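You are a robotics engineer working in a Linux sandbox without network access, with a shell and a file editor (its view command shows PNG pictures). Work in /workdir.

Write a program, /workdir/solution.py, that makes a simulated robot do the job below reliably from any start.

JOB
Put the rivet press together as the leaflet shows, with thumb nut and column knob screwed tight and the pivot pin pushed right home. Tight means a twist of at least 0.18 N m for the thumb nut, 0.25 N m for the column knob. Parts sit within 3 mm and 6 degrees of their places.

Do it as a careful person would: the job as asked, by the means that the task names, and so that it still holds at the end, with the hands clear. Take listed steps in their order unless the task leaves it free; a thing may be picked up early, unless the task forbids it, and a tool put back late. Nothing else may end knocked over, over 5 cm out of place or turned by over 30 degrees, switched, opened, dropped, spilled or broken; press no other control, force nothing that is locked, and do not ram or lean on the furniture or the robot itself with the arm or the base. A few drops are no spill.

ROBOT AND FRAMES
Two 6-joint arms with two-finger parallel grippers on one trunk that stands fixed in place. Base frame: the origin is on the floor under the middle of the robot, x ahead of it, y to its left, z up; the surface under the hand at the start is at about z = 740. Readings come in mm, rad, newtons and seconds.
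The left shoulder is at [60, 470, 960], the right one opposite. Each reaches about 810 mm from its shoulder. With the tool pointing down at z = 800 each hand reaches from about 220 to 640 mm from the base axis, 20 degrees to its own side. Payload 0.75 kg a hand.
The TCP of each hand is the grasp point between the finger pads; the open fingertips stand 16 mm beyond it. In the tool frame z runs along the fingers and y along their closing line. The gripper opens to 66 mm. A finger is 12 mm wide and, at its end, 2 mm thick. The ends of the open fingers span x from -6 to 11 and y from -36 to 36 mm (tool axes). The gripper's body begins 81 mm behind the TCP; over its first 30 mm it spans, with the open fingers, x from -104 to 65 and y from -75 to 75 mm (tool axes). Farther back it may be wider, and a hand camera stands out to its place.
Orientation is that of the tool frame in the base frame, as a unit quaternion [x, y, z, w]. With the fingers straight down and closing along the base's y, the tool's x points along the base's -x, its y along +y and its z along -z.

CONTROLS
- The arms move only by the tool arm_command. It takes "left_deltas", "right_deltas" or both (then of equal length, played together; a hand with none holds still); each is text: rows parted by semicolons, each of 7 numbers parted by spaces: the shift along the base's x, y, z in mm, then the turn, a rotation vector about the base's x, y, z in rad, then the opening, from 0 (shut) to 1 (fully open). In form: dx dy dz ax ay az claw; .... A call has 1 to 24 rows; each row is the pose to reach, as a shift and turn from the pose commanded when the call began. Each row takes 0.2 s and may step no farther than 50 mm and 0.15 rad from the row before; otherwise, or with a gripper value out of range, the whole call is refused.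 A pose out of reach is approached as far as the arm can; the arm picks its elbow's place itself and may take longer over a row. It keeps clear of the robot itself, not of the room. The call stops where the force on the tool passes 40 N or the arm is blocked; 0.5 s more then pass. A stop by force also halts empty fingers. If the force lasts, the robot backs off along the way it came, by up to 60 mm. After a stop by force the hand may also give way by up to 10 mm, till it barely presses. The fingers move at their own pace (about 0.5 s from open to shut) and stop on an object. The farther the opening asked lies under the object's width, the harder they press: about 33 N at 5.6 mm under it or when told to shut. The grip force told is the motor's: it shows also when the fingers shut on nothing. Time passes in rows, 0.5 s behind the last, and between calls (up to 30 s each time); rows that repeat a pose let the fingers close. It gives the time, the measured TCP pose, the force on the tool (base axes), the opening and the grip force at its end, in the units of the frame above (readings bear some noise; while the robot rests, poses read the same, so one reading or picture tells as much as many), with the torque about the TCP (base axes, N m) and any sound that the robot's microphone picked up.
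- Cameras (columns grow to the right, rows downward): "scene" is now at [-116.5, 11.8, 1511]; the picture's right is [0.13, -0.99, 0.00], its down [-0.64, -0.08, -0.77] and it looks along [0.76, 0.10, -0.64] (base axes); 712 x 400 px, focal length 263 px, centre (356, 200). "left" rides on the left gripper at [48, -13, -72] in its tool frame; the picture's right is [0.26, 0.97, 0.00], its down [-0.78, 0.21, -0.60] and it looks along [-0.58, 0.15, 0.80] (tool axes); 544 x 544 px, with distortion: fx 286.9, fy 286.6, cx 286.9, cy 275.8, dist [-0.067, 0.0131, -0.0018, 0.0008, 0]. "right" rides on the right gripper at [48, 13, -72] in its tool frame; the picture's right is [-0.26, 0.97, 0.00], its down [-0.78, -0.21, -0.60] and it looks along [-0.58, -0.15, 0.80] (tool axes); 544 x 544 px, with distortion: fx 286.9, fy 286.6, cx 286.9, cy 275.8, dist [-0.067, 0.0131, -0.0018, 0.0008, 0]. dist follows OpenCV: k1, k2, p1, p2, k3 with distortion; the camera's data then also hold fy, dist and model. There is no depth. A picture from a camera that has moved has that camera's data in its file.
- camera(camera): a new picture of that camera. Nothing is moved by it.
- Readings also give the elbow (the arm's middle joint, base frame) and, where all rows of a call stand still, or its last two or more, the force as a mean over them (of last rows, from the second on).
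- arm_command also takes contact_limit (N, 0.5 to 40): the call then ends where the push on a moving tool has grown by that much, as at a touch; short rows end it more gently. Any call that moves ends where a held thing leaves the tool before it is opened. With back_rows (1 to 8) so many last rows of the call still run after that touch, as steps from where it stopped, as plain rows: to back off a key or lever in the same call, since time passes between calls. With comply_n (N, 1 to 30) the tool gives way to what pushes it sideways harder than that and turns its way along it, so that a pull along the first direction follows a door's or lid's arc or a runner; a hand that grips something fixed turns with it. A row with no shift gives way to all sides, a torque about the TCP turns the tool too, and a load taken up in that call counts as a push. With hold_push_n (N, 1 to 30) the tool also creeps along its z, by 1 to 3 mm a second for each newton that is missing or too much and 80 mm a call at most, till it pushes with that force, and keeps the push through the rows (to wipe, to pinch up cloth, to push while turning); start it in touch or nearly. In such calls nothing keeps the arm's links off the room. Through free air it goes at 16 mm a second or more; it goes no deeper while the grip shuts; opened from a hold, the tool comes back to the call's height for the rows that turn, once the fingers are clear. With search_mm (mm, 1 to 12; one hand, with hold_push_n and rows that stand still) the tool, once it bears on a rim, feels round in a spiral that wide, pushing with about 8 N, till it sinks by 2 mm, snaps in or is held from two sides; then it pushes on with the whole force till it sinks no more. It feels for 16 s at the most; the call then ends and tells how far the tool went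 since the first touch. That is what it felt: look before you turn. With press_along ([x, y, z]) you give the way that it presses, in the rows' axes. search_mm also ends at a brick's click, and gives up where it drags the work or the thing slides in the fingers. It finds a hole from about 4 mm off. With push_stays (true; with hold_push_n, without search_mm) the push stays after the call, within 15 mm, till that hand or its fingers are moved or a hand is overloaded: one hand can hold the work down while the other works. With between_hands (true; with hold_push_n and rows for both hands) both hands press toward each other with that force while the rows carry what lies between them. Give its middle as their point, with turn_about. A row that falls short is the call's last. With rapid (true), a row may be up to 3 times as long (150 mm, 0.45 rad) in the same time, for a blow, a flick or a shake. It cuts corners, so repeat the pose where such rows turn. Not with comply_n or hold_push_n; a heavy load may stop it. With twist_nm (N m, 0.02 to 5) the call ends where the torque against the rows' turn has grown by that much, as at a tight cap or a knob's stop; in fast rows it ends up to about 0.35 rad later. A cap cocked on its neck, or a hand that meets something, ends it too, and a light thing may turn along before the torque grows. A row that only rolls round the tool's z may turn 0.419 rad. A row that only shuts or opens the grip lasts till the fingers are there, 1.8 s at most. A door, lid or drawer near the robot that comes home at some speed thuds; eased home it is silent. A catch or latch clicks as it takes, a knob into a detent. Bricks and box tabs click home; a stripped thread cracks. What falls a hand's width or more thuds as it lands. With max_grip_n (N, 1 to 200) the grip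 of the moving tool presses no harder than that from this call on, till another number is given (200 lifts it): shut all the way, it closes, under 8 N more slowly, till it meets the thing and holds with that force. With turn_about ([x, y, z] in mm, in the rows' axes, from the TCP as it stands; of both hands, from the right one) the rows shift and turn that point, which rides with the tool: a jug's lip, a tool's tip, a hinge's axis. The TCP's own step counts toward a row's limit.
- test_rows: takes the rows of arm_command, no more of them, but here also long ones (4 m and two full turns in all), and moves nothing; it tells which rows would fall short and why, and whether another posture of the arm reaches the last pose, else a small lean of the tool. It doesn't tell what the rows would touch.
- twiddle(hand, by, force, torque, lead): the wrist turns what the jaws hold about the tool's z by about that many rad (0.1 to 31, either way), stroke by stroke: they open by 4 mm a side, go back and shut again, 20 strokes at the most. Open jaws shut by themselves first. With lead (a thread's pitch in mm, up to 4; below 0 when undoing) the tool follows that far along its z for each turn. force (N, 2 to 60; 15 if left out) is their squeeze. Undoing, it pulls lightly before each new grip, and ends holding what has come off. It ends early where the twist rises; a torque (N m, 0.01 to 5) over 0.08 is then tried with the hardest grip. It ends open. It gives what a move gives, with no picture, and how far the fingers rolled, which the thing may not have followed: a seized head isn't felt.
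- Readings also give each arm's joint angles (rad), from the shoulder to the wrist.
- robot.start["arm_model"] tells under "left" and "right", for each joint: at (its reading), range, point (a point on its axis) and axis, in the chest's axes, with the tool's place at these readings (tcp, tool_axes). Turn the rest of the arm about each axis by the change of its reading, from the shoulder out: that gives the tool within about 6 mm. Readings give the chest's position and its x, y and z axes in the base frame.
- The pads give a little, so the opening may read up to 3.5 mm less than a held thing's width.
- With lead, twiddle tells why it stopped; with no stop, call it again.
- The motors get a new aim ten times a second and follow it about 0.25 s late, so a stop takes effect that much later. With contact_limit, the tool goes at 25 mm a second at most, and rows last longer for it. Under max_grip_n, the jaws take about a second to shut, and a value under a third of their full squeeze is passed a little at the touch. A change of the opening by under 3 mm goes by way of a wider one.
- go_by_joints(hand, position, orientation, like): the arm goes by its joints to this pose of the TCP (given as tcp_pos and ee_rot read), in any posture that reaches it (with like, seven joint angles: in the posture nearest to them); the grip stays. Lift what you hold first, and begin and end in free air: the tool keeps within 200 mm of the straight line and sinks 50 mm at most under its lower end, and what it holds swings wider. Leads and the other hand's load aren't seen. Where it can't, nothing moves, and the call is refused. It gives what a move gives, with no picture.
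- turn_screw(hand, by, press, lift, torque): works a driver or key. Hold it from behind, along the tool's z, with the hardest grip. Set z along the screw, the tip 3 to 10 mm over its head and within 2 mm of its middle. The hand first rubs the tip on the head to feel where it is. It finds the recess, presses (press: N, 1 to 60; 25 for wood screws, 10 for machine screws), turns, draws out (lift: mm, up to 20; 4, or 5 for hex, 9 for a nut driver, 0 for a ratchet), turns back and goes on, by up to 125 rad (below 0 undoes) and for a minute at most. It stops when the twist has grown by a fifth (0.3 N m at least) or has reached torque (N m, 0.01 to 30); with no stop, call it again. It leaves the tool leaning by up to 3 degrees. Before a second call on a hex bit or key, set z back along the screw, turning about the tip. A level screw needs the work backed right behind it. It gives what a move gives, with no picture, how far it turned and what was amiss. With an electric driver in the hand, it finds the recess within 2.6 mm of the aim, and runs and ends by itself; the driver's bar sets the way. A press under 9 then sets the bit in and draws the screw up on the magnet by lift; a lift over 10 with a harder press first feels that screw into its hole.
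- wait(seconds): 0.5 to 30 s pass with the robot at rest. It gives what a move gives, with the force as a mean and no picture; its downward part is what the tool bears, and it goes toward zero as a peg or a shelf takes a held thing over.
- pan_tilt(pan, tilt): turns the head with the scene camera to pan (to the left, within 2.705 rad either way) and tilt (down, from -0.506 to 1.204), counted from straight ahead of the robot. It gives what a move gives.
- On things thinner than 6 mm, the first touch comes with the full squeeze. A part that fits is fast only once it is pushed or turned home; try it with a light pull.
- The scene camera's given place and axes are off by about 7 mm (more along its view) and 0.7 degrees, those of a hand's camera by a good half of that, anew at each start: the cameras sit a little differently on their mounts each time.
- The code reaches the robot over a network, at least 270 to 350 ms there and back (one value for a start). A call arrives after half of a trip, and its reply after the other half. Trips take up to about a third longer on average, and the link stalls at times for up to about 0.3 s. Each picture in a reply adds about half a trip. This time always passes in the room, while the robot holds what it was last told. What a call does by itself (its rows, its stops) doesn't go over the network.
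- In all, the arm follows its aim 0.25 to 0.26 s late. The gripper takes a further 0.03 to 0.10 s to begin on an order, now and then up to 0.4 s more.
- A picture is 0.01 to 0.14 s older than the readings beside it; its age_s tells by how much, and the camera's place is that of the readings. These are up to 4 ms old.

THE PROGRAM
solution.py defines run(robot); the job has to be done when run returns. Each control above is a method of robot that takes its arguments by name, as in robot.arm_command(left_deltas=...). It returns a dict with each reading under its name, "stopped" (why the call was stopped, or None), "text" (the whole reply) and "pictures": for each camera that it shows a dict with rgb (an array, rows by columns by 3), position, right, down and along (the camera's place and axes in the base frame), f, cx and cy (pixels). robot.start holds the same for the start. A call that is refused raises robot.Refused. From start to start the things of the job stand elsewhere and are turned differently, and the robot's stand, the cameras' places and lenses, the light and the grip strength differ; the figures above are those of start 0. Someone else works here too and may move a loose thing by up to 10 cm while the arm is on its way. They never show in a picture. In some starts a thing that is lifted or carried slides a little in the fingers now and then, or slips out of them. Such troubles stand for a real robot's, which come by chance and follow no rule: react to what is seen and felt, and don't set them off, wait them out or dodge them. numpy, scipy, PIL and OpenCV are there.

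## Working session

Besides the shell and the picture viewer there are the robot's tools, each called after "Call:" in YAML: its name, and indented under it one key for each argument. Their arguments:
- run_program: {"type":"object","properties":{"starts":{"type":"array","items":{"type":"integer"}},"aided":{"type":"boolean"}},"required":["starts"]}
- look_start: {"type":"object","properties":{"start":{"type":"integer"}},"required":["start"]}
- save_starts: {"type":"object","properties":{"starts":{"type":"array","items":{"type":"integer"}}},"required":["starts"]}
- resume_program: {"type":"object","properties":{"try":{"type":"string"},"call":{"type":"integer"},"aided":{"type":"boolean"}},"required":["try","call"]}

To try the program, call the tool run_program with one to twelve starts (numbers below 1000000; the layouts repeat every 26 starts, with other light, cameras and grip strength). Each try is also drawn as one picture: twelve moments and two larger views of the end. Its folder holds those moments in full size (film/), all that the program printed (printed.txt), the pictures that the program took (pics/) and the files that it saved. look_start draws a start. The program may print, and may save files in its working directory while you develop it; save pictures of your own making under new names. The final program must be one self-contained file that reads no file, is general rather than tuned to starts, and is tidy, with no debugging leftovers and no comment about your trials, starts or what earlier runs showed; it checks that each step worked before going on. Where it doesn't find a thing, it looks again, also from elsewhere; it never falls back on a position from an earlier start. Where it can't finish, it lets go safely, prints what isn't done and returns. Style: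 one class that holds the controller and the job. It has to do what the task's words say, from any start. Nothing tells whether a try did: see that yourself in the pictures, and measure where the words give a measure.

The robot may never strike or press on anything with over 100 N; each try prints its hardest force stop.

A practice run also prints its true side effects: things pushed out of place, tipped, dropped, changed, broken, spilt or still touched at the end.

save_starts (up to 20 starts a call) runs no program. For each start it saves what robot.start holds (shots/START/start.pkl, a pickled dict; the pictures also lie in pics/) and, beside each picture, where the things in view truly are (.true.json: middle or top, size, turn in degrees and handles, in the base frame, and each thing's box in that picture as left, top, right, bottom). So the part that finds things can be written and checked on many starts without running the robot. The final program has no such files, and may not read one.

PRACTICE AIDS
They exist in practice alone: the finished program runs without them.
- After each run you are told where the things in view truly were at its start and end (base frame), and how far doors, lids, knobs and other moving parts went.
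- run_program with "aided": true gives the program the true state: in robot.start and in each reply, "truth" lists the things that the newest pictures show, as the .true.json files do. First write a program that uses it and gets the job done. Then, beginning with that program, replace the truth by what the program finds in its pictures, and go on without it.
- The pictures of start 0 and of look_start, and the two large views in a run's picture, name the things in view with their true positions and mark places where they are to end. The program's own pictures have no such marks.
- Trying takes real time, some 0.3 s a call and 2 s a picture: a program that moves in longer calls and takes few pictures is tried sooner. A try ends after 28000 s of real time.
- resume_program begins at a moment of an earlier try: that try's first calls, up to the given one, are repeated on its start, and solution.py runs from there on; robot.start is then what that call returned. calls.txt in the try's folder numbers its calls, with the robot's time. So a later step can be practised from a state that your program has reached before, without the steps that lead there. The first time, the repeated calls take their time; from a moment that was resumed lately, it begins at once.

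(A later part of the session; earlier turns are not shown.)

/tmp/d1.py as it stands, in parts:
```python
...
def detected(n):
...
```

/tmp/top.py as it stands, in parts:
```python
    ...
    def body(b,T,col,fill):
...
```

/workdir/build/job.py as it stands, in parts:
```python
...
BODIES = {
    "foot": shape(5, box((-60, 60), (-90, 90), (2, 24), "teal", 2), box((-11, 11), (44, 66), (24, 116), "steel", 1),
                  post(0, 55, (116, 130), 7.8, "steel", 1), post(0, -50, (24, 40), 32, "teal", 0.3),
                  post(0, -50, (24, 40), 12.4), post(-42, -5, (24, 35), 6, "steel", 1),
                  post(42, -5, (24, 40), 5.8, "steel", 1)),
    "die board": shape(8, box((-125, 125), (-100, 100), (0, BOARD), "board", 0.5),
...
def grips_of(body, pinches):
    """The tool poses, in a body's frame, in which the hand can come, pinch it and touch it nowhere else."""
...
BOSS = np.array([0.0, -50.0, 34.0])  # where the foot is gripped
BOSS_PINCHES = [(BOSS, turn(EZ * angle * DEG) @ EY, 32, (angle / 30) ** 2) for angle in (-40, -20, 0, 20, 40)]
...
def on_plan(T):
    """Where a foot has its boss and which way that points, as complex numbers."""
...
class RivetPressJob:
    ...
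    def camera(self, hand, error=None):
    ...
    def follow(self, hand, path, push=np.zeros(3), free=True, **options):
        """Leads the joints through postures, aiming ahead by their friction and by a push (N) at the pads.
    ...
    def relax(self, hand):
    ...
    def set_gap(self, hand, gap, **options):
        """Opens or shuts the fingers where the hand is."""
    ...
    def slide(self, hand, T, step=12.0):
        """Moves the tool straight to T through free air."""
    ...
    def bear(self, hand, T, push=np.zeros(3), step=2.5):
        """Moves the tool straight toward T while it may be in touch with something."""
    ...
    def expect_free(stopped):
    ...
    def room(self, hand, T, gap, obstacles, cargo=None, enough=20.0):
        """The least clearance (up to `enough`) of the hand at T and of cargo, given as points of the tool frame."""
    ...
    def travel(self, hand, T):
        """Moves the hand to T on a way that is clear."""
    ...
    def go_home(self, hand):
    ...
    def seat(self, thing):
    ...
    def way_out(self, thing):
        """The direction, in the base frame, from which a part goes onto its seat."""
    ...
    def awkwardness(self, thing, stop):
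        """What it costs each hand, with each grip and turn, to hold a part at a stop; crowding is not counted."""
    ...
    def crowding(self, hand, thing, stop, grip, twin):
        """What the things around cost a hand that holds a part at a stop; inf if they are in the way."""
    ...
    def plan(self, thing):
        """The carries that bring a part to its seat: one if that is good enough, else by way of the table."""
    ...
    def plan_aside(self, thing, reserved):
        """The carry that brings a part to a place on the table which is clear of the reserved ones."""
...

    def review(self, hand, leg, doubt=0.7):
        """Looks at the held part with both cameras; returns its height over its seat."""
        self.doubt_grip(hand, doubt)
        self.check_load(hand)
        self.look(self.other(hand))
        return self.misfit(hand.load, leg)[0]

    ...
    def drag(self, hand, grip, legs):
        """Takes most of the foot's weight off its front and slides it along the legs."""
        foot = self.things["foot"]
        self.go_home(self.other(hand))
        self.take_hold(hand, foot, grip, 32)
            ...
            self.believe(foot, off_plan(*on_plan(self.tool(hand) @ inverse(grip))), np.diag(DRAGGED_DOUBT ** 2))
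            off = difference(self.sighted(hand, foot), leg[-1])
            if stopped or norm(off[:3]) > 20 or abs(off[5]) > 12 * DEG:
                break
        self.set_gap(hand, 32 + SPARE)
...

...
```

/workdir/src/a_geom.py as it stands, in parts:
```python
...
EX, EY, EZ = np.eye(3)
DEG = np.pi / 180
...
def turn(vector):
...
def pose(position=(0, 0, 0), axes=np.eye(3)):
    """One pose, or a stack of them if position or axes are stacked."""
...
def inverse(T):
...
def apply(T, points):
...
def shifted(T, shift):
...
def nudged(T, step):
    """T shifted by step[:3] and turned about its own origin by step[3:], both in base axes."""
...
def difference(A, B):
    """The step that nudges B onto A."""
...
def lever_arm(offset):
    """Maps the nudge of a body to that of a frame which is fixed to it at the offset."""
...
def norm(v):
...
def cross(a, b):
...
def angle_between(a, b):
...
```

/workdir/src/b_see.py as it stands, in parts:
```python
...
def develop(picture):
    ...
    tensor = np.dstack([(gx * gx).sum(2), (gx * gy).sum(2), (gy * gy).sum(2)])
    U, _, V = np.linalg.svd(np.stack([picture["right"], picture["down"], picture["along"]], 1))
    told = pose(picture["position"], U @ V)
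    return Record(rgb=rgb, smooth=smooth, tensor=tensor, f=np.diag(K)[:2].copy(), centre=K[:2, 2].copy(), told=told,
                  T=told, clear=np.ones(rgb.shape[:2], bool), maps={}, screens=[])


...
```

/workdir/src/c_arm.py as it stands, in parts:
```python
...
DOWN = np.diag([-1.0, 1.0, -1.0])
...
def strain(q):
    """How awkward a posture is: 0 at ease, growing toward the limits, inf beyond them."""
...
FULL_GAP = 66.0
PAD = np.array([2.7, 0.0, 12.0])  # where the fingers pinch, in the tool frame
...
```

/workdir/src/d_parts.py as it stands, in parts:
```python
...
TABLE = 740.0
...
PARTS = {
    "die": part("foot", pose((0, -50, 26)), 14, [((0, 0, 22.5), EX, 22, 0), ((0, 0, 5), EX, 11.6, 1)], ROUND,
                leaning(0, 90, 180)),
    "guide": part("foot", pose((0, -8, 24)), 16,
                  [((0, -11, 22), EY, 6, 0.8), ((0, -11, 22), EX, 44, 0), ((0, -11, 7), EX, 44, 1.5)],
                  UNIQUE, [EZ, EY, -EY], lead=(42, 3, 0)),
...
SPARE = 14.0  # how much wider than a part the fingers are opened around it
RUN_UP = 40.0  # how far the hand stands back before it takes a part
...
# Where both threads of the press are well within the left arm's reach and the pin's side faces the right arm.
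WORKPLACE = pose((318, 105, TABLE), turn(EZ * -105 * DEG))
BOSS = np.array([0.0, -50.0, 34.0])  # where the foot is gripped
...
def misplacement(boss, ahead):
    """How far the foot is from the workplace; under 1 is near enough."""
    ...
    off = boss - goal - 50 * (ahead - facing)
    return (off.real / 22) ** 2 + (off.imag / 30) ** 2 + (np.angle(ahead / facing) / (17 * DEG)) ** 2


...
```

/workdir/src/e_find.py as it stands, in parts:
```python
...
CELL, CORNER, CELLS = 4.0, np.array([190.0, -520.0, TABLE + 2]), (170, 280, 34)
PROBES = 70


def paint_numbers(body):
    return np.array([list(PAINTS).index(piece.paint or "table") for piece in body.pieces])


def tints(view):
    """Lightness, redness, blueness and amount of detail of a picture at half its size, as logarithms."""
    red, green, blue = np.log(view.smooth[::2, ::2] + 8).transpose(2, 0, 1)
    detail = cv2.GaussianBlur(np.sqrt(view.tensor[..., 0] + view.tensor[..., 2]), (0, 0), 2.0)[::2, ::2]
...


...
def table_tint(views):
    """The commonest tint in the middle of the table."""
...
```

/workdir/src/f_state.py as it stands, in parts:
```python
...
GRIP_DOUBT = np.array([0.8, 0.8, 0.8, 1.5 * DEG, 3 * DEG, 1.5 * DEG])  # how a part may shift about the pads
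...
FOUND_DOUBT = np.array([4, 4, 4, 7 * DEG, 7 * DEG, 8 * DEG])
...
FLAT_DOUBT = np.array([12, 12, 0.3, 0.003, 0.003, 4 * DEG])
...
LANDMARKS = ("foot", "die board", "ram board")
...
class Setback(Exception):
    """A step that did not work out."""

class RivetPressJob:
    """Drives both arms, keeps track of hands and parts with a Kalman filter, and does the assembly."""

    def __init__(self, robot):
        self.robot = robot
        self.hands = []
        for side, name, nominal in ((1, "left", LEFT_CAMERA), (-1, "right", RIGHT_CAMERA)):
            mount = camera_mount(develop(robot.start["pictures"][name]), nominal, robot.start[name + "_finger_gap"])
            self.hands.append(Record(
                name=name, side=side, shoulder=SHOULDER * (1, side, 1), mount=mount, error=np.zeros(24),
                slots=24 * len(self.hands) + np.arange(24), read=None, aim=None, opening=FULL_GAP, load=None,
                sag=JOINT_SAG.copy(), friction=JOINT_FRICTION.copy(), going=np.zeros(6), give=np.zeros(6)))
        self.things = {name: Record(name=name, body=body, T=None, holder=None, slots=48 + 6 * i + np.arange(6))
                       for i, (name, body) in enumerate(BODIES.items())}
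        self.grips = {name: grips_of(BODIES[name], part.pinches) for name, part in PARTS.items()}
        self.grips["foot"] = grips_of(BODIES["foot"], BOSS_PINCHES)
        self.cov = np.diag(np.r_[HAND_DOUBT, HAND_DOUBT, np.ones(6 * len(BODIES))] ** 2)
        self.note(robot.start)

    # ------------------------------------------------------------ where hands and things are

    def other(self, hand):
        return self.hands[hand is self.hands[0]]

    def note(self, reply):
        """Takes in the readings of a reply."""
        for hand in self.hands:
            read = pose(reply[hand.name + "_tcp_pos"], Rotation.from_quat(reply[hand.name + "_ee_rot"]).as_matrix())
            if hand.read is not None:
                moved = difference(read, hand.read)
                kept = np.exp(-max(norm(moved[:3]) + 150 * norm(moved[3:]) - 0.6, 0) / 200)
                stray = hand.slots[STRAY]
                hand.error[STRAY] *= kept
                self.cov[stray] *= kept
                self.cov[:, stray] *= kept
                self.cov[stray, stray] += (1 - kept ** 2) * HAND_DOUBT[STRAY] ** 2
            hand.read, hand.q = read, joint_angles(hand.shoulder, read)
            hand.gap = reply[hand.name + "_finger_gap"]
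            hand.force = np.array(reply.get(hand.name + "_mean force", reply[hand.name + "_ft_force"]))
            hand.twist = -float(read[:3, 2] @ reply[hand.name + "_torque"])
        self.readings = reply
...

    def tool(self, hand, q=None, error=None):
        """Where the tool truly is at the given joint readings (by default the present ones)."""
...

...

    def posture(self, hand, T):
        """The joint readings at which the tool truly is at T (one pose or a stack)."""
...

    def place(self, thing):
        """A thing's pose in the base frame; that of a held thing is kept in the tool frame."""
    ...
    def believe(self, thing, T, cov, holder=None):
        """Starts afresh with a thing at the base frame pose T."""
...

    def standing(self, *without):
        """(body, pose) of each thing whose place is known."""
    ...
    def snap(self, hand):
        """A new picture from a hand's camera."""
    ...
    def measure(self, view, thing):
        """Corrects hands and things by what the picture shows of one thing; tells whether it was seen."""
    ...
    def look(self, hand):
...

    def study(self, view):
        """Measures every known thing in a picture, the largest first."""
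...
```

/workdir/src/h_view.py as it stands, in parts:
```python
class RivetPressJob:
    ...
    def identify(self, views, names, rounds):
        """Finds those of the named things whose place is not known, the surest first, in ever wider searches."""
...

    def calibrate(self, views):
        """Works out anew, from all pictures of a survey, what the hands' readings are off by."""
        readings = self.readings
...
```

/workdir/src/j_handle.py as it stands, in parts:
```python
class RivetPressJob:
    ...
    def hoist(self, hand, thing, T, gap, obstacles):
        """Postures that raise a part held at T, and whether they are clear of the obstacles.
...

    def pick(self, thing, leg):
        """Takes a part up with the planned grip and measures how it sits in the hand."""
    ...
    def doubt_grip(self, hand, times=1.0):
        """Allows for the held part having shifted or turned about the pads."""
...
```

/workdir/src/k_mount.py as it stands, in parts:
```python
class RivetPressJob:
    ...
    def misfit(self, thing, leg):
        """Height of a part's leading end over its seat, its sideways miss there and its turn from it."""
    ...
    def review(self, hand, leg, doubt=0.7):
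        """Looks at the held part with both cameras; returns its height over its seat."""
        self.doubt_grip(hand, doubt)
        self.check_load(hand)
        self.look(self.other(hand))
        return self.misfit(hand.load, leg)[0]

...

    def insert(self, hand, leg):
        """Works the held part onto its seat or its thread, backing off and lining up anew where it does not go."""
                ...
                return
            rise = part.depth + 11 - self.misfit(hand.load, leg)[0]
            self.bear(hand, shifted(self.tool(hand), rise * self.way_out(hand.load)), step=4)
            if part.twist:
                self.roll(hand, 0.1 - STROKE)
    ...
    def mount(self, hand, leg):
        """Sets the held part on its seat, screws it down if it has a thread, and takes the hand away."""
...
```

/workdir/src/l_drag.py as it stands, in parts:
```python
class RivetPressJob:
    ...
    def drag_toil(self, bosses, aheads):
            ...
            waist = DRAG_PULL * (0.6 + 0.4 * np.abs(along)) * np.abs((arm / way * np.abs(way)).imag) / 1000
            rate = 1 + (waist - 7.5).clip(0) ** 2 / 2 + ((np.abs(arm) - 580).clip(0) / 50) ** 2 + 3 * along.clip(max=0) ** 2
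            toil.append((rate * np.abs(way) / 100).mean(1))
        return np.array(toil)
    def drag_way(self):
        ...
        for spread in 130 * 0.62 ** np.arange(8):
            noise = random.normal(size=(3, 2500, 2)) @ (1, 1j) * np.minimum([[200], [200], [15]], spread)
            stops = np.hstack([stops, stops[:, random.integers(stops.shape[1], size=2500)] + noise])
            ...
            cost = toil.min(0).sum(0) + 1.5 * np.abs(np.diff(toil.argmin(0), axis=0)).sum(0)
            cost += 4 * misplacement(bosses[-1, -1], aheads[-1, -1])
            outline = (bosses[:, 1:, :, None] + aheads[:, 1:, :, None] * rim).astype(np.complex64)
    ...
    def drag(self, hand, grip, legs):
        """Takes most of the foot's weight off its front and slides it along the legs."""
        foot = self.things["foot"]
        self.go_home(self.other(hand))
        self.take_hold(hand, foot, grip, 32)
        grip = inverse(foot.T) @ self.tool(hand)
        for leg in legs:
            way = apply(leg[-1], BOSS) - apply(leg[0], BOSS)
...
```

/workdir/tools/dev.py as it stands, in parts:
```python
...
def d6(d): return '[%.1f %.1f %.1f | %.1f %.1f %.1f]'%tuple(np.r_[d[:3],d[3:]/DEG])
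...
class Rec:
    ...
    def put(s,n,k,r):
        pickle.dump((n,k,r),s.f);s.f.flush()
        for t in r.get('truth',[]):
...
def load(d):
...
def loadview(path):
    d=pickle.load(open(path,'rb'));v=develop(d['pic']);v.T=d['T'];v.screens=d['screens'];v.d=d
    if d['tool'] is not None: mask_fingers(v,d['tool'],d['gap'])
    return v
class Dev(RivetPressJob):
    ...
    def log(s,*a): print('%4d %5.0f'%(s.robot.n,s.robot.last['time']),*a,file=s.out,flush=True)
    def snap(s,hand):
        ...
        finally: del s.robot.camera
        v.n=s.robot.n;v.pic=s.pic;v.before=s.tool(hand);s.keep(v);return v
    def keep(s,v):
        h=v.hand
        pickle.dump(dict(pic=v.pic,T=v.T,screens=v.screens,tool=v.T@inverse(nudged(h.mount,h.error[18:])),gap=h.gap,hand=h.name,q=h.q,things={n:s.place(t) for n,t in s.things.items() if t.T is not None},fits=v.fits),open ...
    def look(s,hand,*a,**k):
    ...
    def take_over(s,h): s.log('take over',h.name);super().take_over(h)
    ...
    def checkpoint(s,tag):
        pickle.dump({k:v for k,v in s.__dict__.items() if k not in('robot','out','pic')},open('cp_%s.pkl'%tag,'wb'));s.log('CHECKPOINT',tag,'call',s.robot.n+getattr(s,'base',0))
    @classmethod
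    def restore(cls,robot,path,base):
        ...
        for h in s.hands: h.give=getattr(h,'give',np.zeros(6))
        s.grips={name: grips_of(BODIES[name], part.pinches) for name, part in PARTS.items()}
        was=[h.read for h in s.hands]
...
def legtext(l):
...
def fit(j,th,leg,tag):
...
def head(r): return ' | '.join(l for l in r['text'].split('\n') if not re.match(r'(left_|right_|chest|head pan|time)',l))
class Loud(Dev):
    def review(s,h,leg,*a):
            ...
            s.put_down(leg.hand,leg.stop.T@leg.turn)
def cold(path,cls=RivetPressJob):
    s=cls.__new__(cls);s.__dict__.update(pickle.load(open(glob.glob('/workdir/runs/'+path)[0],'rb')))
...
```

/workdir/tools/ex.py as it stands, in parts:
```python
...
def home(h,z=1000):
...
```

```bash
cd /workdir; python3 - <<'E'
def sub(f,*pairs):
    s=open(f).read()
    for a,b in zip(pairs[::2],pairs[1::2]):
        assert s.count(a)==1,(f,a,s.count(a))
        s=s.replace(a,b)
    open(f,'w').write(s)
open('tools/ed.py','w').write('''def sub(f,*pairs):
    f='/workdir/'+f;s=open(f).read()
    for a,b in zip(pairs[::2],pairs[1::2]):
        assert s.count(a)==1,(f,a,s.count(a))
        s=s.replace(a,b)
    open(f,'w').write(s)
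def span(f,start,end,new):
    f='/workdir/'+f;s=open(f).read();a=s.index(start);b=s.index(end,a+1) if end else len(s)
    open(f,'w').write(s[:a]+new+s[b:])
''')
import sys;sys.path[:0]=['tools']
from ed import *
sub('src/d_parts.py','pose((318, 105, TABLE), turn(EZ * -105 * DEG))','pose((320, 105, TABLE), turn(EZ * -110 * DEG))',
 '(off.real / 22) ** 2 + (off.imag / 30) ** 2 + (np.angle(ahead / facing) / (17 * DEG)) ** 2','(off.real / 30) ** 2 + (off.imag / 40) ** 2 + (np.angle(ahead / facing) / (25 * DEG)) ** 2')
sub('src/l_drag.py','''            rate = 1 + (waist - 7.5).clip(0) ** 2 / 2 + ((np.abs(arm) - 580).clip(0) / 50) ** 2 + 3 * along.clip(max=0) ** 2
''','''            stretch = (np.abs(arm) - 580).clip(0) / 60
            rate = 1 + (waist - 7.5).clip(0) ** 2 / 2 + stretch ** 2 + stretch ** 4 + 3 * along.clip(max=0) ** 2
''','cost += 4 * misplacement(bosses[-1, -1], aheads[-1, -1])','cost += 7 * misplacement(bosses[-1, -1], aheads[-1, -1]) ** 1.5','[[200], [200], [15]]','[[200], [200], [20]]')
sub('src/b_see.py','''Record(rgb=rgb, smooth=smooth, tensor=tensor, f=np.diag(K)[:2].copy(), centre=K[:2, 2].copy(), told=told,
                  T=told, clear''','''Record(rgb=rgb, tensor=tensor, f=np.diag(K)[:2].copy(), centre=K[:2, 2].copy(),
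                  clear''','''    U, _, V = np.linalg.svd(np.stack([picture["right"], picture["down"], picture["along"]], 1))
    told = pose(picture["position"], U @ V)
''','')
sub('src/e_find.py','np.log(view.smooth[::2, ::2] + 8)','np.log(cv2.GaussianBlur(np.float32(view.rgb), (0, 0), 0.7)[::2, ::2] + 8)',
 'PROBES = 70\n','''PROBES = 70
# From where each hand surveys its half of the table: x, outward y, z, and yaw and pitch in degrees.
SURVEY = [(400, 400, 990, 25, -5), (400, 410, 960, -30, 15), (420, 480, 1010, -90, 0), (550, 460, 960, -90, 15),
          (450, 260, 1010, -90, 30), (400, 130, 960, -20, -20), (400, 110, 960, 0, 15), (550, 210, 1010, 90, 30)]
# Rounds of a search: the merit that is enough, how many places and turns are tried, and whether tipped poses are.
ROUNDS = [(0.8, 1, 2, False), (0.73, 3, 2, False), (0.66, 2, 8, False), (0.66, 7, 1, False), (0.58, 3, 2, True)]
''')
sub('src/f_state.py','''        self.grips["foot"] =''','''        self.mounted = []
        self.grips["foot"] =''','''    def standing(self''','''    def forget(self, thing):
        thing.T = thing.holder = None

    def unsettle(self, thing, times):
        """Allows for a thing having shifted: about the pads if it is held, and the foot with all that is on it."""
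        if thing.holder:
            group, centre, doubt = [thing], PAD, GRIP_DOUBT
        elif thing.name in PARTS:
            group, centre, doubt = [thing], apply(thing.T, thing.body.middle), FOUND_DOUBT / 4
        else:
            group, centre, doubt = [thing] + self.mounted, thing.T[:3, 3], FLAT_DOUBT / 10
        spread = np.zeros((len(self.cov), 6))
        for member in group:
            spread[member.slots] = times * lever_arm(member.T[:3, 3] - centre) * doubt
        self.cov += spread @ spread.T

    def standing(self''','''    def study(self, view):''','''    def sighted(self, hand, thing):
        """Where a new picture shows a thing, which is sought ever farther from where it should be."""
        view = self.look(hand)
        for times in (2, 5, 10):
            if thing.name in view.seen:
                break
            self.unsettle(thing, times)
            if self.measure(view, thing):
                view.seen.add(thing.name)
        if thing.name not in view.seen:
            if not thing.holder:
                self.forget(thing)
            raise Setback("the " + thing.name + " is not where it should be")
        return self.place(thing)

    def study(self, view):''')
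span('src/j_handle.py','    def pick(',None,'''    def take_hold(self, hand, thing, grip, width):
        """Comes up to a thing, looking at it on the way, and shuts the fingers on it."""
        hand.opening = min(width + SPARE, FULL_GAP)
        self.travel(hand, thing.T @ grip @ pose(-RUN_UP * EZ))
        for back, step in ((12, 6), (0, 3)):
            meant = thing.T @ grip
            off = difference(self.sighted(hand, thing) @ grip, meant)
            if norm(off[:3]) > 12 or norm(off[3:]) > 15 * DEG:
                raise Setback("the " + thing.name + " has moved")
            self.slide(hand, thing.T @ grip @ pose(-back * EZ), step)
        self.set_gap(hand, 0)
        if not width - 4 < hand.gap < width + 3:
            self.unsettle(thing, 3)
            raise Setback("the fingers missed the " + thing.name)

    def pick(self, thing, leg):
        """Takes a part up with the planned grip and measures how it sits in the hand."""
        hand = leg.hand
        self.go_home(self.other(hand))
        self.believe(thing, thing.T @ leg.twin, self.cov[np.ix_(thing.slots, thing.slots)])
        self.take_hold(hand, thing, leg.grip, leg.width)
        meant, met = (pose(-PAD) @ inverse(T) for T in (leg.grip, inverse(thing.T) @ self.tool(hand)))
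        off = difference(met @ inverse(meant), pose()) * (1, 0, 1, 0, 1, 0)
        self.believe(thing, self.tool(hand) @ pose(PAD) @ nudged(pose(), off) @ meant, np.zeros((6, 6)), hand)
        hand.load = thing
        path, _ = self.hoist(hand, thing, self.tool(hand), hand.gap, self.obstacles(hand))
        self.expect_free(self.follow(hand, path, free=False))
        self.check_load(hand, 1.0)

    def check_load(self, hand, doubt=0.3):
        """Measures how the held part sits in the hand now."""
        if hand.gap < 2:
            raise Setback("the " + hand.load.name + " has slipped out")
        self.unsettle(hand.load, doubt)
        self.sighted(hand, hand.load)

    def carrying(self, hand, T):
        """The tool pose that brings the held part to T."""
        return T @ inverse(hand.load.T)

    def let_go(self, hand, T, spare=SPARE):
        """Opens the fingers around the held part, which is expected at T."""
        self.relax(hand)
        self.set_gap(hand, hand.gap + spare)
        self.believe(hand.load, T, np.diag(np.array([1, 1, 1.5, 0.02, 0.02, 0.02]) ** 2))
        hand.load = None

    def draw_back(self, hand):
        self.slide(hand, self.tool(hand) @ pose(-RUN_UP * EZ), 6)

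    def put_down(self, hand, T):
        """Lowers the held part onto the table and lets it go."""
        thing = hand.load
        self.travel(hand, self.carrying(hand, shifted(T, RUN_UP * EZ)))
        for height, step in ((14, 8), (4, 4)):
            with suppress(Setback):
                self.check_load(hand)
            self.slide(hand, self.carrying(hand, shifted(T, height * EZ)), step)
        self.bear(hand, self.carrying(hand, shifted(T, -1.0 * EZ)))
        now = self.place(thing)
        self.let_go(hand, shifted(T, (now - T)[:3, 3] * (1, 1, 0)))
        self.draw_back(hand)
        self.sighted(hand, thing)

    def set_aside(self, thing, reserved):
        leg = self.plan_aside(thing, reserved)
        self.pick(thing, leg)
        self.put_down(leg.hand, leg.stop.T @ leg.turn)
''')
sub('src/k_mount.py','''        self.doubt_grip(hand, doubt)
        self.check_load(hand)
        self.look(self.other(hand))
''','''        foot = self.things["foot"]
        self.unsettle(foot, 0.3 * doubt)
        self.check_load(hand, doubt)
        self.sighted(self.other(hand), self.things[PARTS[hand.load.name].on])
''','''            self.bear(hand, shifted(self.tool(hand), rise * self.way_out(hand.load)), step=4)
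''','','''            rise = part.depth + 11 - self.misfit(hand.load, leg)[0]
''','''            self.back_out(hand)
''','''    def insert(self''','''    def back_out(self, hand):
        """Draws the held part off its rim, if it is on or in it."""
        thing, part = hand.load, PARTS[hand.load.name]
        way = self.way_out(thing)
        off = apply(self.place(thing), thing.body.middle) - apply(self.seat(thing), thing.body.middle)
        if off @ way < part.depth + 9 and norm(cross(off, way)) < 20:
            self.bear(hand, shifted(self.tool(hand), (part.depth + 11 - off @ way) * way), step=4)

    def insert(self''','''        foot = self.things["foot"]
        self.unsettle(foot, 0.3 * doubt)
''','''        self.unsettle(self.things["foot"], 0.3 * doubt)
''')
span('src/h_view.py','    def calibrate(','    def calibrate(self, viewsX' if 0 else '        """Works out anew','    def calibrate(self, views):\n')
open('src/h_view.py','a').write('''
    def sweep(self, shift):
        """Pictures of the whole table from both hands."""
        views = []
        for hand in self.hands:
            self.go_home(self.other(hand))
            for x, y, z, yaw, pitch in np.add(SURVEY, shift):
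                with suppress(Setback):
                    axes = turn(EZ * hand.side * yaw * DEG) @ turn(EY * pitch * DEG) @ DOWN
                    self.travel(hand, pose((x, hand.side * y, z), axes))
                    views.append(self.snap(hand))
            self.go_home(hand)
            hand.table_tint = table_tint([view for view in views if view.hand is hand])
        return views

    def survey(self):
        """Finds all things whose place is not known, looking again from elsewhere if need be."""
        for shift in ((0, 0, 0, 0, 0), (-25, -45, 30, -12, -8), (20, 30, 10, 12, 5)):
            if not self.missing():
                return
            views = self.sweep(shift)
            for _ in range(2):
                self.identify(views, LANDMARKS, [(0.6, 3, 2, False)])
                self.calibrate(views)
                if all(self.things[name].T is not None for name in LANDMARKS) and self.mounted:
                    break
            self.identify(views, ["leaflet"], [(0.4, 3, 2, False)])
            self.identify(views, PARTS, ROUNDS)
        if self.missing():
            raise Setback("not to be found: " + ", ".join(self.missing()))

    def missing(self):
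        return [name for name in ("foot", *PARTS) if self.things[name].T is None]
''')
open('src/m_job.py','w').write('''class RivetPressJob:
    # ------------------------------------------------------------ the assembly

    def seated(self, thing):
        """Whether a part sits where it belongs, in any of its like turns."""
        places = self.seat(thing) @ PARTS[thing.name].twins
        offs = [(norm(apply(thing.T, thing.body.middle) - apply(T, thing.body.middle)),
                 norm(difference(thing.T, T)[3:]) if len(places) < 20 else angle_between(thing.T[:3, 2], T[:3, 2]))
                for T in places]
        return any(shift < 3 and tilt < 6 * DEG for shift, tilt in offs)

    def install(self, thing):
        """Brings a part to its seat, by way of the table where one grip does not do, and checks it there."""
        for _ in range(5):
            leg = self.plan(thing)[0]
            self.pick(thing, leg)
            if leg.stop.reserved is not None:
                self.put_down(leg.hand, leg.stop.T @ leg.turn)
                continue
            self.mount(leg.hand, leg)
            self.look(self.other(leg.hand))
            self.sighted(leg.hand, thing)
            if self.seated(thing):
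                return self.mounted.append(thing)
        raise Setback("the " + thing.name + " does not come to sit right")

    def unload(self, hand):
        """Puts the held part down wherever the present grip allows."""
        thing, part = hand.load, PARTS[hand.load.name]
        if self.things["foot"].T is not None and self.things[part.on].T is not None:
            self.back_out(hand)
        stages, obstacles = self.stages(thing, part.rests, count=12), self.obstacles(hand)
        places = np.array([stage.T for stage in stages])[:, None] @ part.twins
        tools = self.carrying(hand, places)
        costs = strain(self.posture(hand, np.stack([tools, shifted(tools, RUN_UP * EZ)]))).max(0)
        costs += np.array([stage.cost for stage in stages])[:, None]
        for i in zip(*np.unravel_index(np.argsort(costs, axis=None), costs.shape)):
            if np.isfinite(costs[i]) and self.room(hand, tools[i], hand.gap + SPARE, obstacles, enough=3) > 1:
                return self.put_down(hand, places[i])
        raise Setback("there is no place to put the " + thing.name + " down")

    def clear_hands(self):
        """Frees both hands, whatever they were doing, and takes them home."""
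        for hand in sorted(self.hands, key=lambda hand: hand.load is not None):
            if hand.load and hand.gap < 2:
                self.forget(hand.load)
                hand.load = None
            if hand.load:
                self.unload(hand)
            elif hand.opening < hand.gap + 1 and hand.gap < FULL_GAP - 2 or hand.gap < 2:
                self.set_gap(hand, hand.gap + SPARE)
            if self.room(hand, self.tool(hand), hand.gap, self.obstacles(hand)) < 12:
                with suppress(Setback):
                    self.draw_back(hand)
            self.go_home(hand)

    def persist(self, step, *things):
        """Does a step; after a setback it clears the hands, looks for what is lost and tries again."""
        for attempt in range(6):
            try:
                if attempt:
                    self.clear_hands()
                self.survey()
                return step(*things)
            except Setback as setback:
                self.report(setback)
        raise Setback("gave up")

    def report(self, setback):
        print("Setback:", setback)

    def assemble(self):
        for hand in self.hands:
            self.take_over(hand)
        try:
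            self.persist(self.bring_foot)
            for name in PARTS:
                self.persist(self.install, self.things[name])
            print("The press is assembled.")
        except Setback:
            print("Not mounted:", ", ".join(name for name in PARTS if self.things[name] not in self.mounted))
        with suppress(Setback):
            self.clear_hands()


def run(robot):
    RivetPressJob(robot).assemble()
''')
E
python3 tools/build.py; grep -n "doubt_grip\|\.told\|\.smooth" src/*.py tools/dev.py; sed -n '/def calibrate/,/def sweep/p' src/h_view.py
```

```text
2103 lines
    def calibrate(self, views):
        """Works out anew, from all pictures of a survey, what the hands' readings are off by."""
        readings = self.readings
        self.cov = np.diag(np.r_[HAND_DOUBT, HAND_DOUBT, np.ones(6 * len(BODIES))] ** 2)
        for thing in self.things.values():
            if thing.T is not None and thing.name in PARTS:
                self.believe(thing, thing.T, np.diag((FOUND_DOUBT / 2) ** 2))
            elif thing.T is not None:
                flat = pose((*thing.T[:2, 3], TABLE), aligning(thing.T[:3, 2], EZ) @ thing.T[:3, :3])
                self.believe(thing, flat, np.diag(FLAT_DOUBT ** 2))
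        bias = np.zeros(len(self.cov))
        for hand in self.hands:
            hand.error[STRAY] = 0
            bias[hand.slots] = hand.error / HAND_DOUBT ** 2
        for _ in range(2):
            for view in views:
                self.note(view.readings)
                self.study(view)
            self.note(readings)
            self.correct(-self.cov @ bias)
            bias[:] = 0
        self.cov *= 2

    def sweep(self, shift):
```

```bash
cd /workdir; df -h . /tmp | cat; du -sh runs shots; python3 - <<'E'
import sys;sys.path[:0]=['tools']
from ed import *
sub('src/f_state.py','''        thing.T = thing.holder = None
''','''        for name in [thing.name] + self.mounted * (thing.name == "foot"):
            self.things[name].T = self.things[name].holder = None
''','[thing] + self.mounted, thing.T','[thing] + [self.things[name] for name in self.mounted], thing.T',
'''        """Where a new picture shows a thing, which is sought ever farther from where it should be."""''','''        """A new picture that shows a thing, which is sought ever farther from where it should be."""''',
'''is not where it should be")
        return self.place(thing)''','''is not where it should be")
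        return view''',
'''            group, centre, doubt = [thing] + [self.things[name] for name in self.mounted], thing.T[:3, 3], FLAT_DOUBT / 10
''','''            group = [thing] + [self.things[name] for name in self.mounted]
            centre, doubt = thing.T[:3, 3], FLAT_DOUBT / 10
''')
sub('src/j_handle.py','''            off = difference(self.sighted(hand, thing) @ grip, meant)
''','''            self.sighted(hand, thing)
            off = difference(thing.T @ grip, meant)
''','''        self.sighted(hand, hand.load)
''','''        return self.sighted(hand, hand.load)
''')
sub('src/l_drag.py','''            off = difference(self.sighted(hand, foot), leg[-1])
''','''            self.sighted(hand, foot)
            off = difference(foot.T, leg[-1])
''')
sub('src/k_mount.py','''        self.unsettle(self.things["foot"], 0.3 * doubt)
        self.check_load(hand, doubt)
        self.sighted(self.other(hand), self.things[PARTS[hand.load.name].on])
''','''        self.unsettle_press(0.25 * doubt)
        seen = self.check_load(hand, doubt).seen | self.look(self.other(hand)).seen
        if not seen & {"foot", *self.mounted}:
            self.sighted(self.other(hand), self.things["foot"])
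''','''    def review(self''','''    def unsettle_press(self, times):
        for name in ["foot"] + self.mounted:
            self.unsettle(self.things[name], times)

    def review(self''')
sub('src/h_view.py','''            for _ in range(2):
                self.identify(views, LANDMARKS, [(0.6, 3, 2, False)])
                self.calibrate(views)
                if all(self.things[name].T is not None for name in LANDMARKS) and self.mounted:
                    break
''','''            for _ in range(2 if set(LANDMARKS) & set(self.missing()) else 1):
                self.identify(views, LANDMARKS, [(0.6, 3, 2, False)])
                for thing in (self.things[name] for name in self.mounted):
                    if thing.T is None and self.things["foot"].T is not None:
                        self.believe(thing, self.seat(thing), np.eye(6))
                self.calibrate(views)
''','for name in ("foot", *PARTS) if','for name in (*LANDMARKS, *PARTS) if')
sub('src/m_job.py','''            self.look(self.other(leg.hand))
''','''            self.unsettle_press(0.7)
            self.look(self.other(leg.hand))
''','self.mounted.append(thing)','self.mounted.append(thing.name)','self.things[name] not in self.mounted','name not in self.mounted',
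'elif hand.opening < hand.gap + 1 and hand.gap < FULL_GAP - 2 or hand.gap < 2:','elif hand.opening == 0:',
'''        if self.things["foot"].T is not None and self.things[part.on].T is not None:''','''        if self.things[part.on].T is not None:''')
s=open('tools/dev.py').read()
a=s.index('class Loud(');b=s.index('def cold(')
s=s[:a]+'''class Lock:
    def __enter__(s):
        import fcntl
        while True:
            for k in range(2):
                s.f=open('/tmp/lock%d'%k,'w')
                try: fcntl.flock(s.f,fcntl.LOCK_EX|fcntl.LOCK_NB);return
                except OSError: s.f.close()
            s.f=open('/tmp/lock%d'%(os.getpid()%2),'w');fcntl.flock(s.f,fcntl.LOCK_EX);return
    def __exit__(s,*a): s.f.close()
def trim():
    import ctypes,gc;gc.collect();ctypes.CDLL('libc.so.6').malloc_trim(0)
class Loud(Dev):
    stop_after=None
    def tr(s,n):
        t=s.robot.truth.get(n);return t and '%s z%s y%s t%s'%(t['centre'][:2],t['foot_top_z'],t['yaw'],t['tilt'])
    def timed(s,tag,f,*a):
        t=time.process_time()
        try: return f(*a)
        finally:
            if time.process_time()-t>3: s.log('cpu',tag,'%.0fs'%(time.process_time()-t))
    def report(s,e): s.log('SETBACK',e,'@',[f.name for f in traceback.extract_tb(e.__traceback__) if 'job.py' in f.filename][1:]);s.checkpoint('sb%d'%s.robot.n)
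    def identify(s,views,names,rounds):
        with Lock():
            was=s.missing();s.timed('identify',super().identify,views,names,rounds)
            if names is PARTS or len(names)==1:
                for v in views: v.maps={}
                trim()
            if names is PARTS:
                s.log('FOUND',' '.join('%s:%s'%(k[:5],'NONE' if s.things[k].T is None else '%.0f'%norm(apply(s.things[k].T,BODIES[k].middle)-s.robot.truth[k]['centre']) if k in s.robot.truth else '?') for k in was));s.debug=None
                for v in views: s.keep(v,True)
            for v in views: v.maps={}
            trim()
    def survey(s):
        if s.missing(): s.log('SURVEY',s.missing());super().survey();trim();s.checkpoint('survey%d'%s.robot.n)
    def drag_way(s):
        legs,crowd=super().drag_way();s.log('WAY from',np.round(on_plan(s.things['foot'].T)[0]),'cost %.1f'%s.debug[0],[h.name[0]+'(%.0f,%.0f,%.0f)'%(*apply(l[-1],BOSS)[:2],np.arctan2(l[-1][1,0],l[-1][0,0])/DEG) for h,l in legs],[t.name for t in crowd]);return legs,crowd
    def drag(s,h,grip,legs):
        s.log('DRAG',h.name,[len(l) for l in legs],'tilt %.0f'%(angle_between(grip[:3,2],-EZ)/DEG));super().drag(h,grip,legs)
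        T=s.things['foot'].T;s.log('DRAGGED off',d6(difference(T,legs[-1][-1])),'mis %.2f'%misplacement(*on_plan(T)),s.tr('foot'))
    def follow(s,h,path,push=np.zeros(3),**k):
        r=super().follow(h,path,push,**k)
        if norm(push)>14: s.log('  pulled',push,'F',h.force,'lag',d6(difference(s.tool(h),s.tool(h,path[-1]))),'gap',h.gap)
        return r
    def plan(s,th):
        legs=s.timed('plan',super().plan,th);s.log('PLAN',th.name,'%.1f'%legs[0].cost,[legtext(l) for l in legs]);return legs
    def plan_aside(s,th,res): l=s.timed('aside',super().plan_aside,th,res);s.log('ASIDE',th.name,'%.1f'%l.cost,legtext(l));return l
    def route(s,*a): return s.timed('route',super().route,*a)
    def review(s,h,leg,*a):
        b=s.misfit(h.load,leg);r=super().review(h,leg,*a);t=s.robot.truth.get(h.load.name);fit(s,h.load,leg,'(%.1f %s) true %s'%(b[0],b[1],t and (t['foot_top_z'][0],t['tilt'])));return r
    def insert(s,h,leg): s.leg=leg;s.checkpoint(h.load.name.replace(' ',''));s.log('q',h.q);super().insert(h,leg)
    def catch_thread(s,h,leg): r=super().catch_thread(h,leg);s.log('thread',r);return r
    def seated(s,th):
        r=super().seated(th);s.log('SEATED' if r else 'NOT SEATED',th.name,d6(difference(th.T,s.seat(th))),s.tr(th.name));return r
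    def install(s,th):
        super().install(th);s.checkpoint(th.name.replace(' ','')+'_done')
        if th.name==s.stop_after: raise SystemExit
    def enter(s,h,leg): r=super().enter(h,leg);s.log('enter',r);return r
    def feed(s,h,leg): r=super().feed(h,leg);s.log('feed',r);return r
    def swing(s,h,leg): super().swing(h,leg);fit(s,h.load,leg,'swung')
    def rub(s,h,leg,*a): fit(s,h.load,leg,'pre-rub');super().rub(h,leg,*a);fit(s,h.load,leg,'rubbed')
    def stroke(s,h,th,*a):
        r=super().stroke(h,th,*a);s.log('stroke',a[:2],r,'q6 %.1f h %.1f'%(h.q[5],th.T[2,3]-s.seat(th)[2,3]),'off',s.offs,'true',s.robot.truth[th.name]['foot_top_z'][0] if th.name in s.robot.truth else '');return r
    def centre_on(s,h,th):
        f=lambda:apply(s.tool(h),np.r_[-h.error[6:8],PAD[2]])-apply(th.T,PARTS[th.name].pinches[0][0])
        a=f();n=s.robot.n;super().centre_on(h,th);s.offs='%s %d %s'%(a,s.robot.n-n,f())
    def watch(s,h,*a): s.timed('watch',super().watch,h,*a);m=s.other(h);s.log('watch from',s.camera(m)[:3,3]-a[0].mean(0))
    def pick(s,th,leg):
        s.leg=leg;s.log('PICK',th.name,legtext(leg),s.tr(th.name));super().pick(th,leg);s.log('gap',leg.hand.gap,'inhand',d6(difference(leg.grip@th.T,pose())),'F',leg.hand.force)
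    def put_down(s,h,T):
        th=h.load;super().put_down(h,T);s.log('PUT',th.name,d6(difference(th.T,T)),s.tr(th.name))
    def go(s):
        try: s.assemble()
        except SystemExit: pass
        except Exception: s.log(traceback.format_exc())
        s.log('END',s.mounted,'cpu %.0f'%time.process_time())
'''+s[b:]
s=s.replace("pickle.dump((n,k,r),s.f);s.f.flush()","pickle.dump((n,k,{a:b for a,b in r.items() if a!='pictures'}),s.f);s.f.flush()\n        if 'sound' in r.get('text','').lower() or 'click' in r.get('text',''): print(s.n,head(r),file=open('sounds.txt','a'))")
s=s.replace("    def keep(s,v):\n        h=v.hand\n","    def keep(s,v,late=False):\n        h=v.hand\n        if late:\n            d=pickle.load(open('views/%04d.pkl'%v.n,'rb'));d['tool']=v.T@inverse(d['T'])@d['tool'];d['T']=v.T;d['things']={n:t.T for n,t in s.things.items() if t.T is not None};return pickle.dump(d,open('views/%04d.pkl'%v.n,'wb'))\n")
s=s.replace("v.n=s.robot.n;v.pic=s.pic;","v.n=s.robot.n;v.pic=dict(s.pic,rgb=cv2.imencode('.jpg',s.pic['rgb'],[1,95,cv2.IMWRITE_JPEG_SAMPLING_FACTOR,cv2.IMWRITE_JPEG_SAMPLING_FACTOR_444])[1]);")
s=s.replace("d=pickle.load(open(path,'rb'));v=develop","d=pickle.load(open(path,'rb'))\n    if d['pic']['rgb'].ndim<3: d['pic']['rgb']=cv2.imdecode(d['pic']['rgb'],1)\n    v=develop")
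s=s.replace("if k not in('robot','out','pic')}","if k not in('robot','out','pic','grips','debug','readings')}")
s=s.replace("s.grips={name: grips_of(BODIES[name], part.pinches) for name, part in PARTS.items()}","s.grips={name: grips_of(BODIES[name], part.pinches) for name, part in PARTS.items()};s.grips['foot']=grips_of(BODIES['foot'],BOSS_PINCHES)")
open('tools/dev.py','w').write(s)
E
python3 tools/build.py
cat > /tmp/p1.py <<'E'
import sys;sys.path[:0]=['/workdir/tools','/tmp']
from d1 import *
import cProfile,pstats
def sim(n):
    j=detected(n);t0=time.time()
    legs,crowd=j.drag_way();swept=[(BODIES["foot"], T) for _, leg in legs for T in leg[::2]];o=[]
    for th in crowd:
        try: l=j.plan_aside(th,swept);th.T=l.stop.T@l.turn;o.append(th.name+':'+legtext(l))
        except Setback as e: o.append(str(e))
    j.things['foot'].T=legs[-1][1][-1];print(n-26,'aside',o,'%.0fs'%(time.time()-t0));o=[]
    for k in PARTS:
        th=j.things[k];t0=time.time()
        try: L=j.plan(th);l=L[-1];T=l.stop.T@l.turn@l.grip;o.append('%s %s%.0f/%.0f%s'%(k[:4],''.join(l.hand.name[0] for l in L),L[0].cost,angle_between(T[:3,2],-l.stop.way)/DEG,'(%.0fs)'%(time.time()-t0) if time.time()-t0>3 else ''))
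        except Setback as e: o.append(k+' FAIL(%.0fs)'%(time.time()-t0))
        th.T=j.seat(th)
    print('   ',' | '.join(o),flush=True)
for n in range(26+int(sys.argv[1]),52,2): sim(n)
E
(timeout 550 python3 /tmp/p1.py 0 > /tmp/o0 2>&1 & timeout 550 python3 /tmp/p1.py 1 > /tmp/o1 2>&1; wait); cat /tmp/o0 /tmp/o1
```

```text
Filesystem      Size  Used Avail Use% Mounted on
/dev/vda        252G  4.0G   78G   5% /
/dev/vda        252G  4.0G   78G   5% /
2.0G	runs
93M	shots
2114 lines
0 aside [] 2s
    die l3/10 | guide FAIL(0s) | thum l3/0 | spac l5/40 | head l5/30 | knob l3/0 | spring FAIL(0s) | ram r6/50 | leve rl6/10 | pin r6/40
2 aside [] 2s
    die l3/10 | guid l3/10 | thum l3/0 | spac l3/10 | head r6/30 | knob ll6/0 | spri r7/50 | ram l7/60 | leve rl6/10 | pin r5/40
4 aside [] 2s
    die l3/0 | guid l3/0 | thum l3/0 | spac l3/10 | head l8/50 | knob ll5/0 | spring FAIL(0s) | ram l3/10 | leve rl6/0 | pin r6/40
6 aside ['die:l w22 ->(270,-50) up0 tilt20'] 2s
    die l3/0 | guid l3/10 | thum l3/0 | spac l5/50 | head rl7/20 | knob l4/0 | spri r5/40 | ram r6/50 | leve rl6/10 | pin r6/40
8 aside ['head:r w32 ->(270,-275) up0 tilt0', 'spring:r w21 ->(345,-375) up0 tilt10'] 2s
    die l3/0 | guid l3/0 | thum ll5/0 | spac l4/40 | head r6/40 | knob ll6/0 | spri r6/50 | ram r6/50 | leve rl6/10 | pin r6/40
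10 aside [] 2s
    die l3/0 | guid l3/0 | thum l3/0 | spac l3/0 | head l6/30 | knob l3/0 | spri r6/50 | ram r6/60 | leve rl6/0 | pin r6/40
12 aside ['spacer:r w36 ->(295,-100) up0 tilt10'] 2s
    die l5/20 | guid l3/0 | thum l3/0 | spac l3/20 | head rl7/30 | knob l3/0 | spri r5/40 | ram l3/30 | leve rl6/10 | pin r6/40
14 aside [] 2s
    die l3/0 | guid l3/0 | thum l3/0 | spac l4/30 | head l4/20 | knob ll6/0 | spri r5/40 | ram r6/50 | leve rl6/10 | pin r6/40
16 aside ['die:l w22 ->(370,350) up0 tilt0'] 2s
    die l3/0 | guid l3/10 | thum ll5/0 | spac l3/0 | head rl7/20 | knob ll6/0 | spri l3/10 | ram r6/60 | leve rl6/0 | pin r6/40
18 aside ['spacer:l w36 ->(320,275) up0 tilt0'] 2s
    die l3/0 | guid l3/0 | thum l4/0 | spac l3/0 | head r6/30 | knob l3/0 | spri r6/50 | ram r7/50 | leve rl6/10 | pin r6/40
20 aside ['head:r w32 ->(520,-375) up0 tilt10'] 2s
    die l3/10 | guid l3/10 | thum l3/0 | spac l4/50 | head rl6/20 | knob ll6/0 | spri l3/20 | ram l4/30 | leve rl6/0 | pin r5/40
22 aside ['the head cannot be put aside'] 2s
    die l3/0 | guid l3/0 | thum l3/0 | spac l3/0 | head l5/10 | knob ll6/0 | spri r5/40 | ram r6/50 | leve rl6/10 | pin r6/40
24 aside [] 2s
    die l3/0 | guid l3/10 | thum lrl14/0 | spac l3/10 | head l5/30 | knob l3/0 | spri l4/30 | ram l3/30 | leve rl6/0 | pin r5/40
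1 aside ['spring:l w21 ->(345,325) up0 tilt10'] 2s
    die l3/0 | guid l3/10 | thum l3/0 | spac l3/0 | head r8/40 | knob lrl11/0 | spri l3/10 | ram r6/50 | leve rl6/10 | pin r6/40
3 aside ['die:l w22 ->(270,350) up0 tilt10'] 2s
    die l3/10 | guid l3/10 | thum l3/0 | spac l4/30 | head r6/30 | knob lll11/0 | spri r6/50 | ram l3/20 | leve rl6/10 | pin r5/40
5 aside [] 2s
    die l4/20 | guid l3/10 | thumb nut FAIL(0s) | spac l3/0 | head r5/30 | knob ll6/0 | spri r6/40 | ram l5/50 | leve rl6/10 | pin r6/40
7 aside ['die:r w22 ->(320,-275) up0 tilt0', 'ram:r w24 ->(270,-375) up0 tilt10'] 2s
    die r4/30 | guid l3/10 | thum ll7/0 | spac l3/10 | head r6/40 | knob ll6/0 | spri rl6/10 | ram r6/50 | leve rl6/10 | pin r6/40
9 aside [] 2s
    die l3/10 | guid l3/0 | thum l3/0 | spac l3/0 | head rl6/10 | knob ll6/0 | spri r7/50 | ram r7/50 | leve rl6/0 | pin r6/40
11 aside ['spacer:l w36 ->(320,300) up0 tilt0'] 2s
    die l3/0 | guid l3/10 | thum l4/0 | spac l3/0 | head l3/20 | knob ll5/0 | spri l4/30 | ram r6/50 | leve rl6/0 | pin r5/40
13 aside ['spacer:l w36 ->(270,375) up0 tilt50'] 2s
    die l3/10 | guid l3/0 | thum ll5/0 | spac l3/10 | head r7/40 | knob ll5/0 | spri r6/50 | ram r7/50 | leve rl6/0 | pin r6/40
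15 aside [] 2s
    die l3/0 | guid l4/10 | thum l3/0 | spac l3/0 | head r6/40 | knob ll5/0 | spri r5/40 | ram r6/50 | leve rl6/10 | pin r5/40
17 aside ['die:l w22 ->(295,-75) up0 tilt20', 'spring:r w21 ->(370,-400) up0 tilt20'] 2s
    die l4/10 | guid l3/10 | thum ll5/0 | spac l5/60 | head rl8/20 | knob l3/0 | spri r5/40 | ram l6/50 | leve rl6/10 | pin r6/40
19 aside [] 2s
    die l3/10 | guid l3/0 | thum l3/0 | spac l3/10 | head rl6/10 | knob lll10/0 | spri rl6/20 | ram r6/50 | leve rl6/10 | pin r6/40
21 aside ['spacer:l w36 ->(320,275) up0 tilt0', 'ram:r w24 ->(270,-200) up0 tilt10'] 2s
    die l3/0 | guid l3/10 | thum l4/0 | spac l3/0 | head r5/30 | knob ll5/0 | spri r6/50 | ram l4/40 | leve rl6/10 | pin r5/40
23 aside ['ram:l w24 ->(270,-100) up0 tilt20'] 2s
    die l3/0 | guid l4/20 | thum l3/0 | spac l3/0 | head r8/40 | knob l3/0 | spri r5/50 | ram l3/10 | leve rl6/10 | pin r6/40
25 aside ['spacer:l w36 ->(345,350) up0 tilt0', 'spring:l w21 ->(295,-75) up0 tilt20'] 2s
    die r4/30 | guid l3/10 | thum l3/0 | spac l3/0 | head r6/40 | knob ll5/0 | spri l3/10 | ram r7/50 | leve rl6/10 | pin r5/40
```

```bash
cd /workdir; cat > /tmp/p2.py <<'E'
import sys;sys.path[:0]=['/workdir/tools','/tmp']
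from d1 import *
for n,k in ((0,'guide'),(0,'spring'),(4,'spring'),(5,'thumb nut'),(22,'head')):
    j=detected(n+26);th=j.things[k];g=j.grips[k]
    if k!='head': j.things['foot'].T=WORKPLACE
    stop=Record(T=th.T,way=RUN_UP*EZ,reserved=None);c=j.awkwardness(th,stop)
    print(n,k,th.T[:3,3],'up',th.T[2,:3],'grips',len(g.T),'finite',np.isfinite(c).sum((1,2)))
    rows=[]
    for hi,gi,ti in np.argwhere(np.isfinite(c)):
        h=j.hands[hi];T=th.T@PARTS[k].twins[ti]@g.T[gi];w={}
        for a,t in j.things.items():
            if a!=k: w[a]=min(j.room(h,P,g.width[gi]+SPARE,Record(bodies=[(t.body,t.T)],arms=[])) for P in (T,T@pose(-40*EZ),shifted(T,40*EZ)))
        a=min(w,key=w.get);rows.append((round(w[a],1),a,h.name,'tilt %.0f'%(angle_between(T[:3,2],-EZ)/DEG),round(c[hi,gi,ti],1),g.width[gi],round(j.room(h,T,g.width[gi]+SPARE,Record(bodies=[],arms=[])),1),j.crowding(h,th,stop,gi,ti)))
    for r in sorted(rows,reverse=True)[:5]: print('    ',r)
E
python3 /tmp/p2.py
```

```text
0 guide [419.6 173.2 753.6] up [-0.1  1.  -0. ] grips 77 finite [0 0]
0 spring [ 725.1 -206.5  741.5] up [-0. -0.  1.] grips 72 finite [0 2]
     (np.float64(-14.5), 'ram board', 'right', 'tilt 60', np.float64(2.1), np.int64(21), np.float64(1.5), inf)
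     (np.float64(-14.5), 'ram board', 'right', 'tilt 60', np.float64(2.1), np.int64(21), np.float64(1.5), inf)
4 spring [646.2 -41.6 749.7] up [ 0. -0.  1.] grips 72 finite [0 0]
5 thumb nut [618.3   5.5 739.8] up [-0. -0.  1.] grips 116 finite [0 0]
22 head [519.8 -30.3 755.7] up [-0.9 -0.   0.5] grips 91 finite [6 0]
     (np.float64(-4.0), 'foot', 'left', 'tilt 66', np.float64(2.8), np.float64(32.0), np.float64(-2.2), inf)
     (np.float64(-7.7), 'foot', 'left', 'tilt 66', np.float64(2.6), np.float64(32.0), np.float64(-0.9), inf)
     (np.float64(-14.2), 'foot', 'left', 'tilt 63', np.float64(1.9), np.float64(32.0), np.float64(2.6), inf)
     (np.float64(-14.3), 'foot', 'left', 'tilt 63', np.float64(1.8), np.float64(32.0), np.float64(3.5), inf)
     (np.float64(-14.6), 'foot', 'left', 'tilt 62', np.float64(2.2), np.float64(32.0), np.float64(6.4), inf)
```

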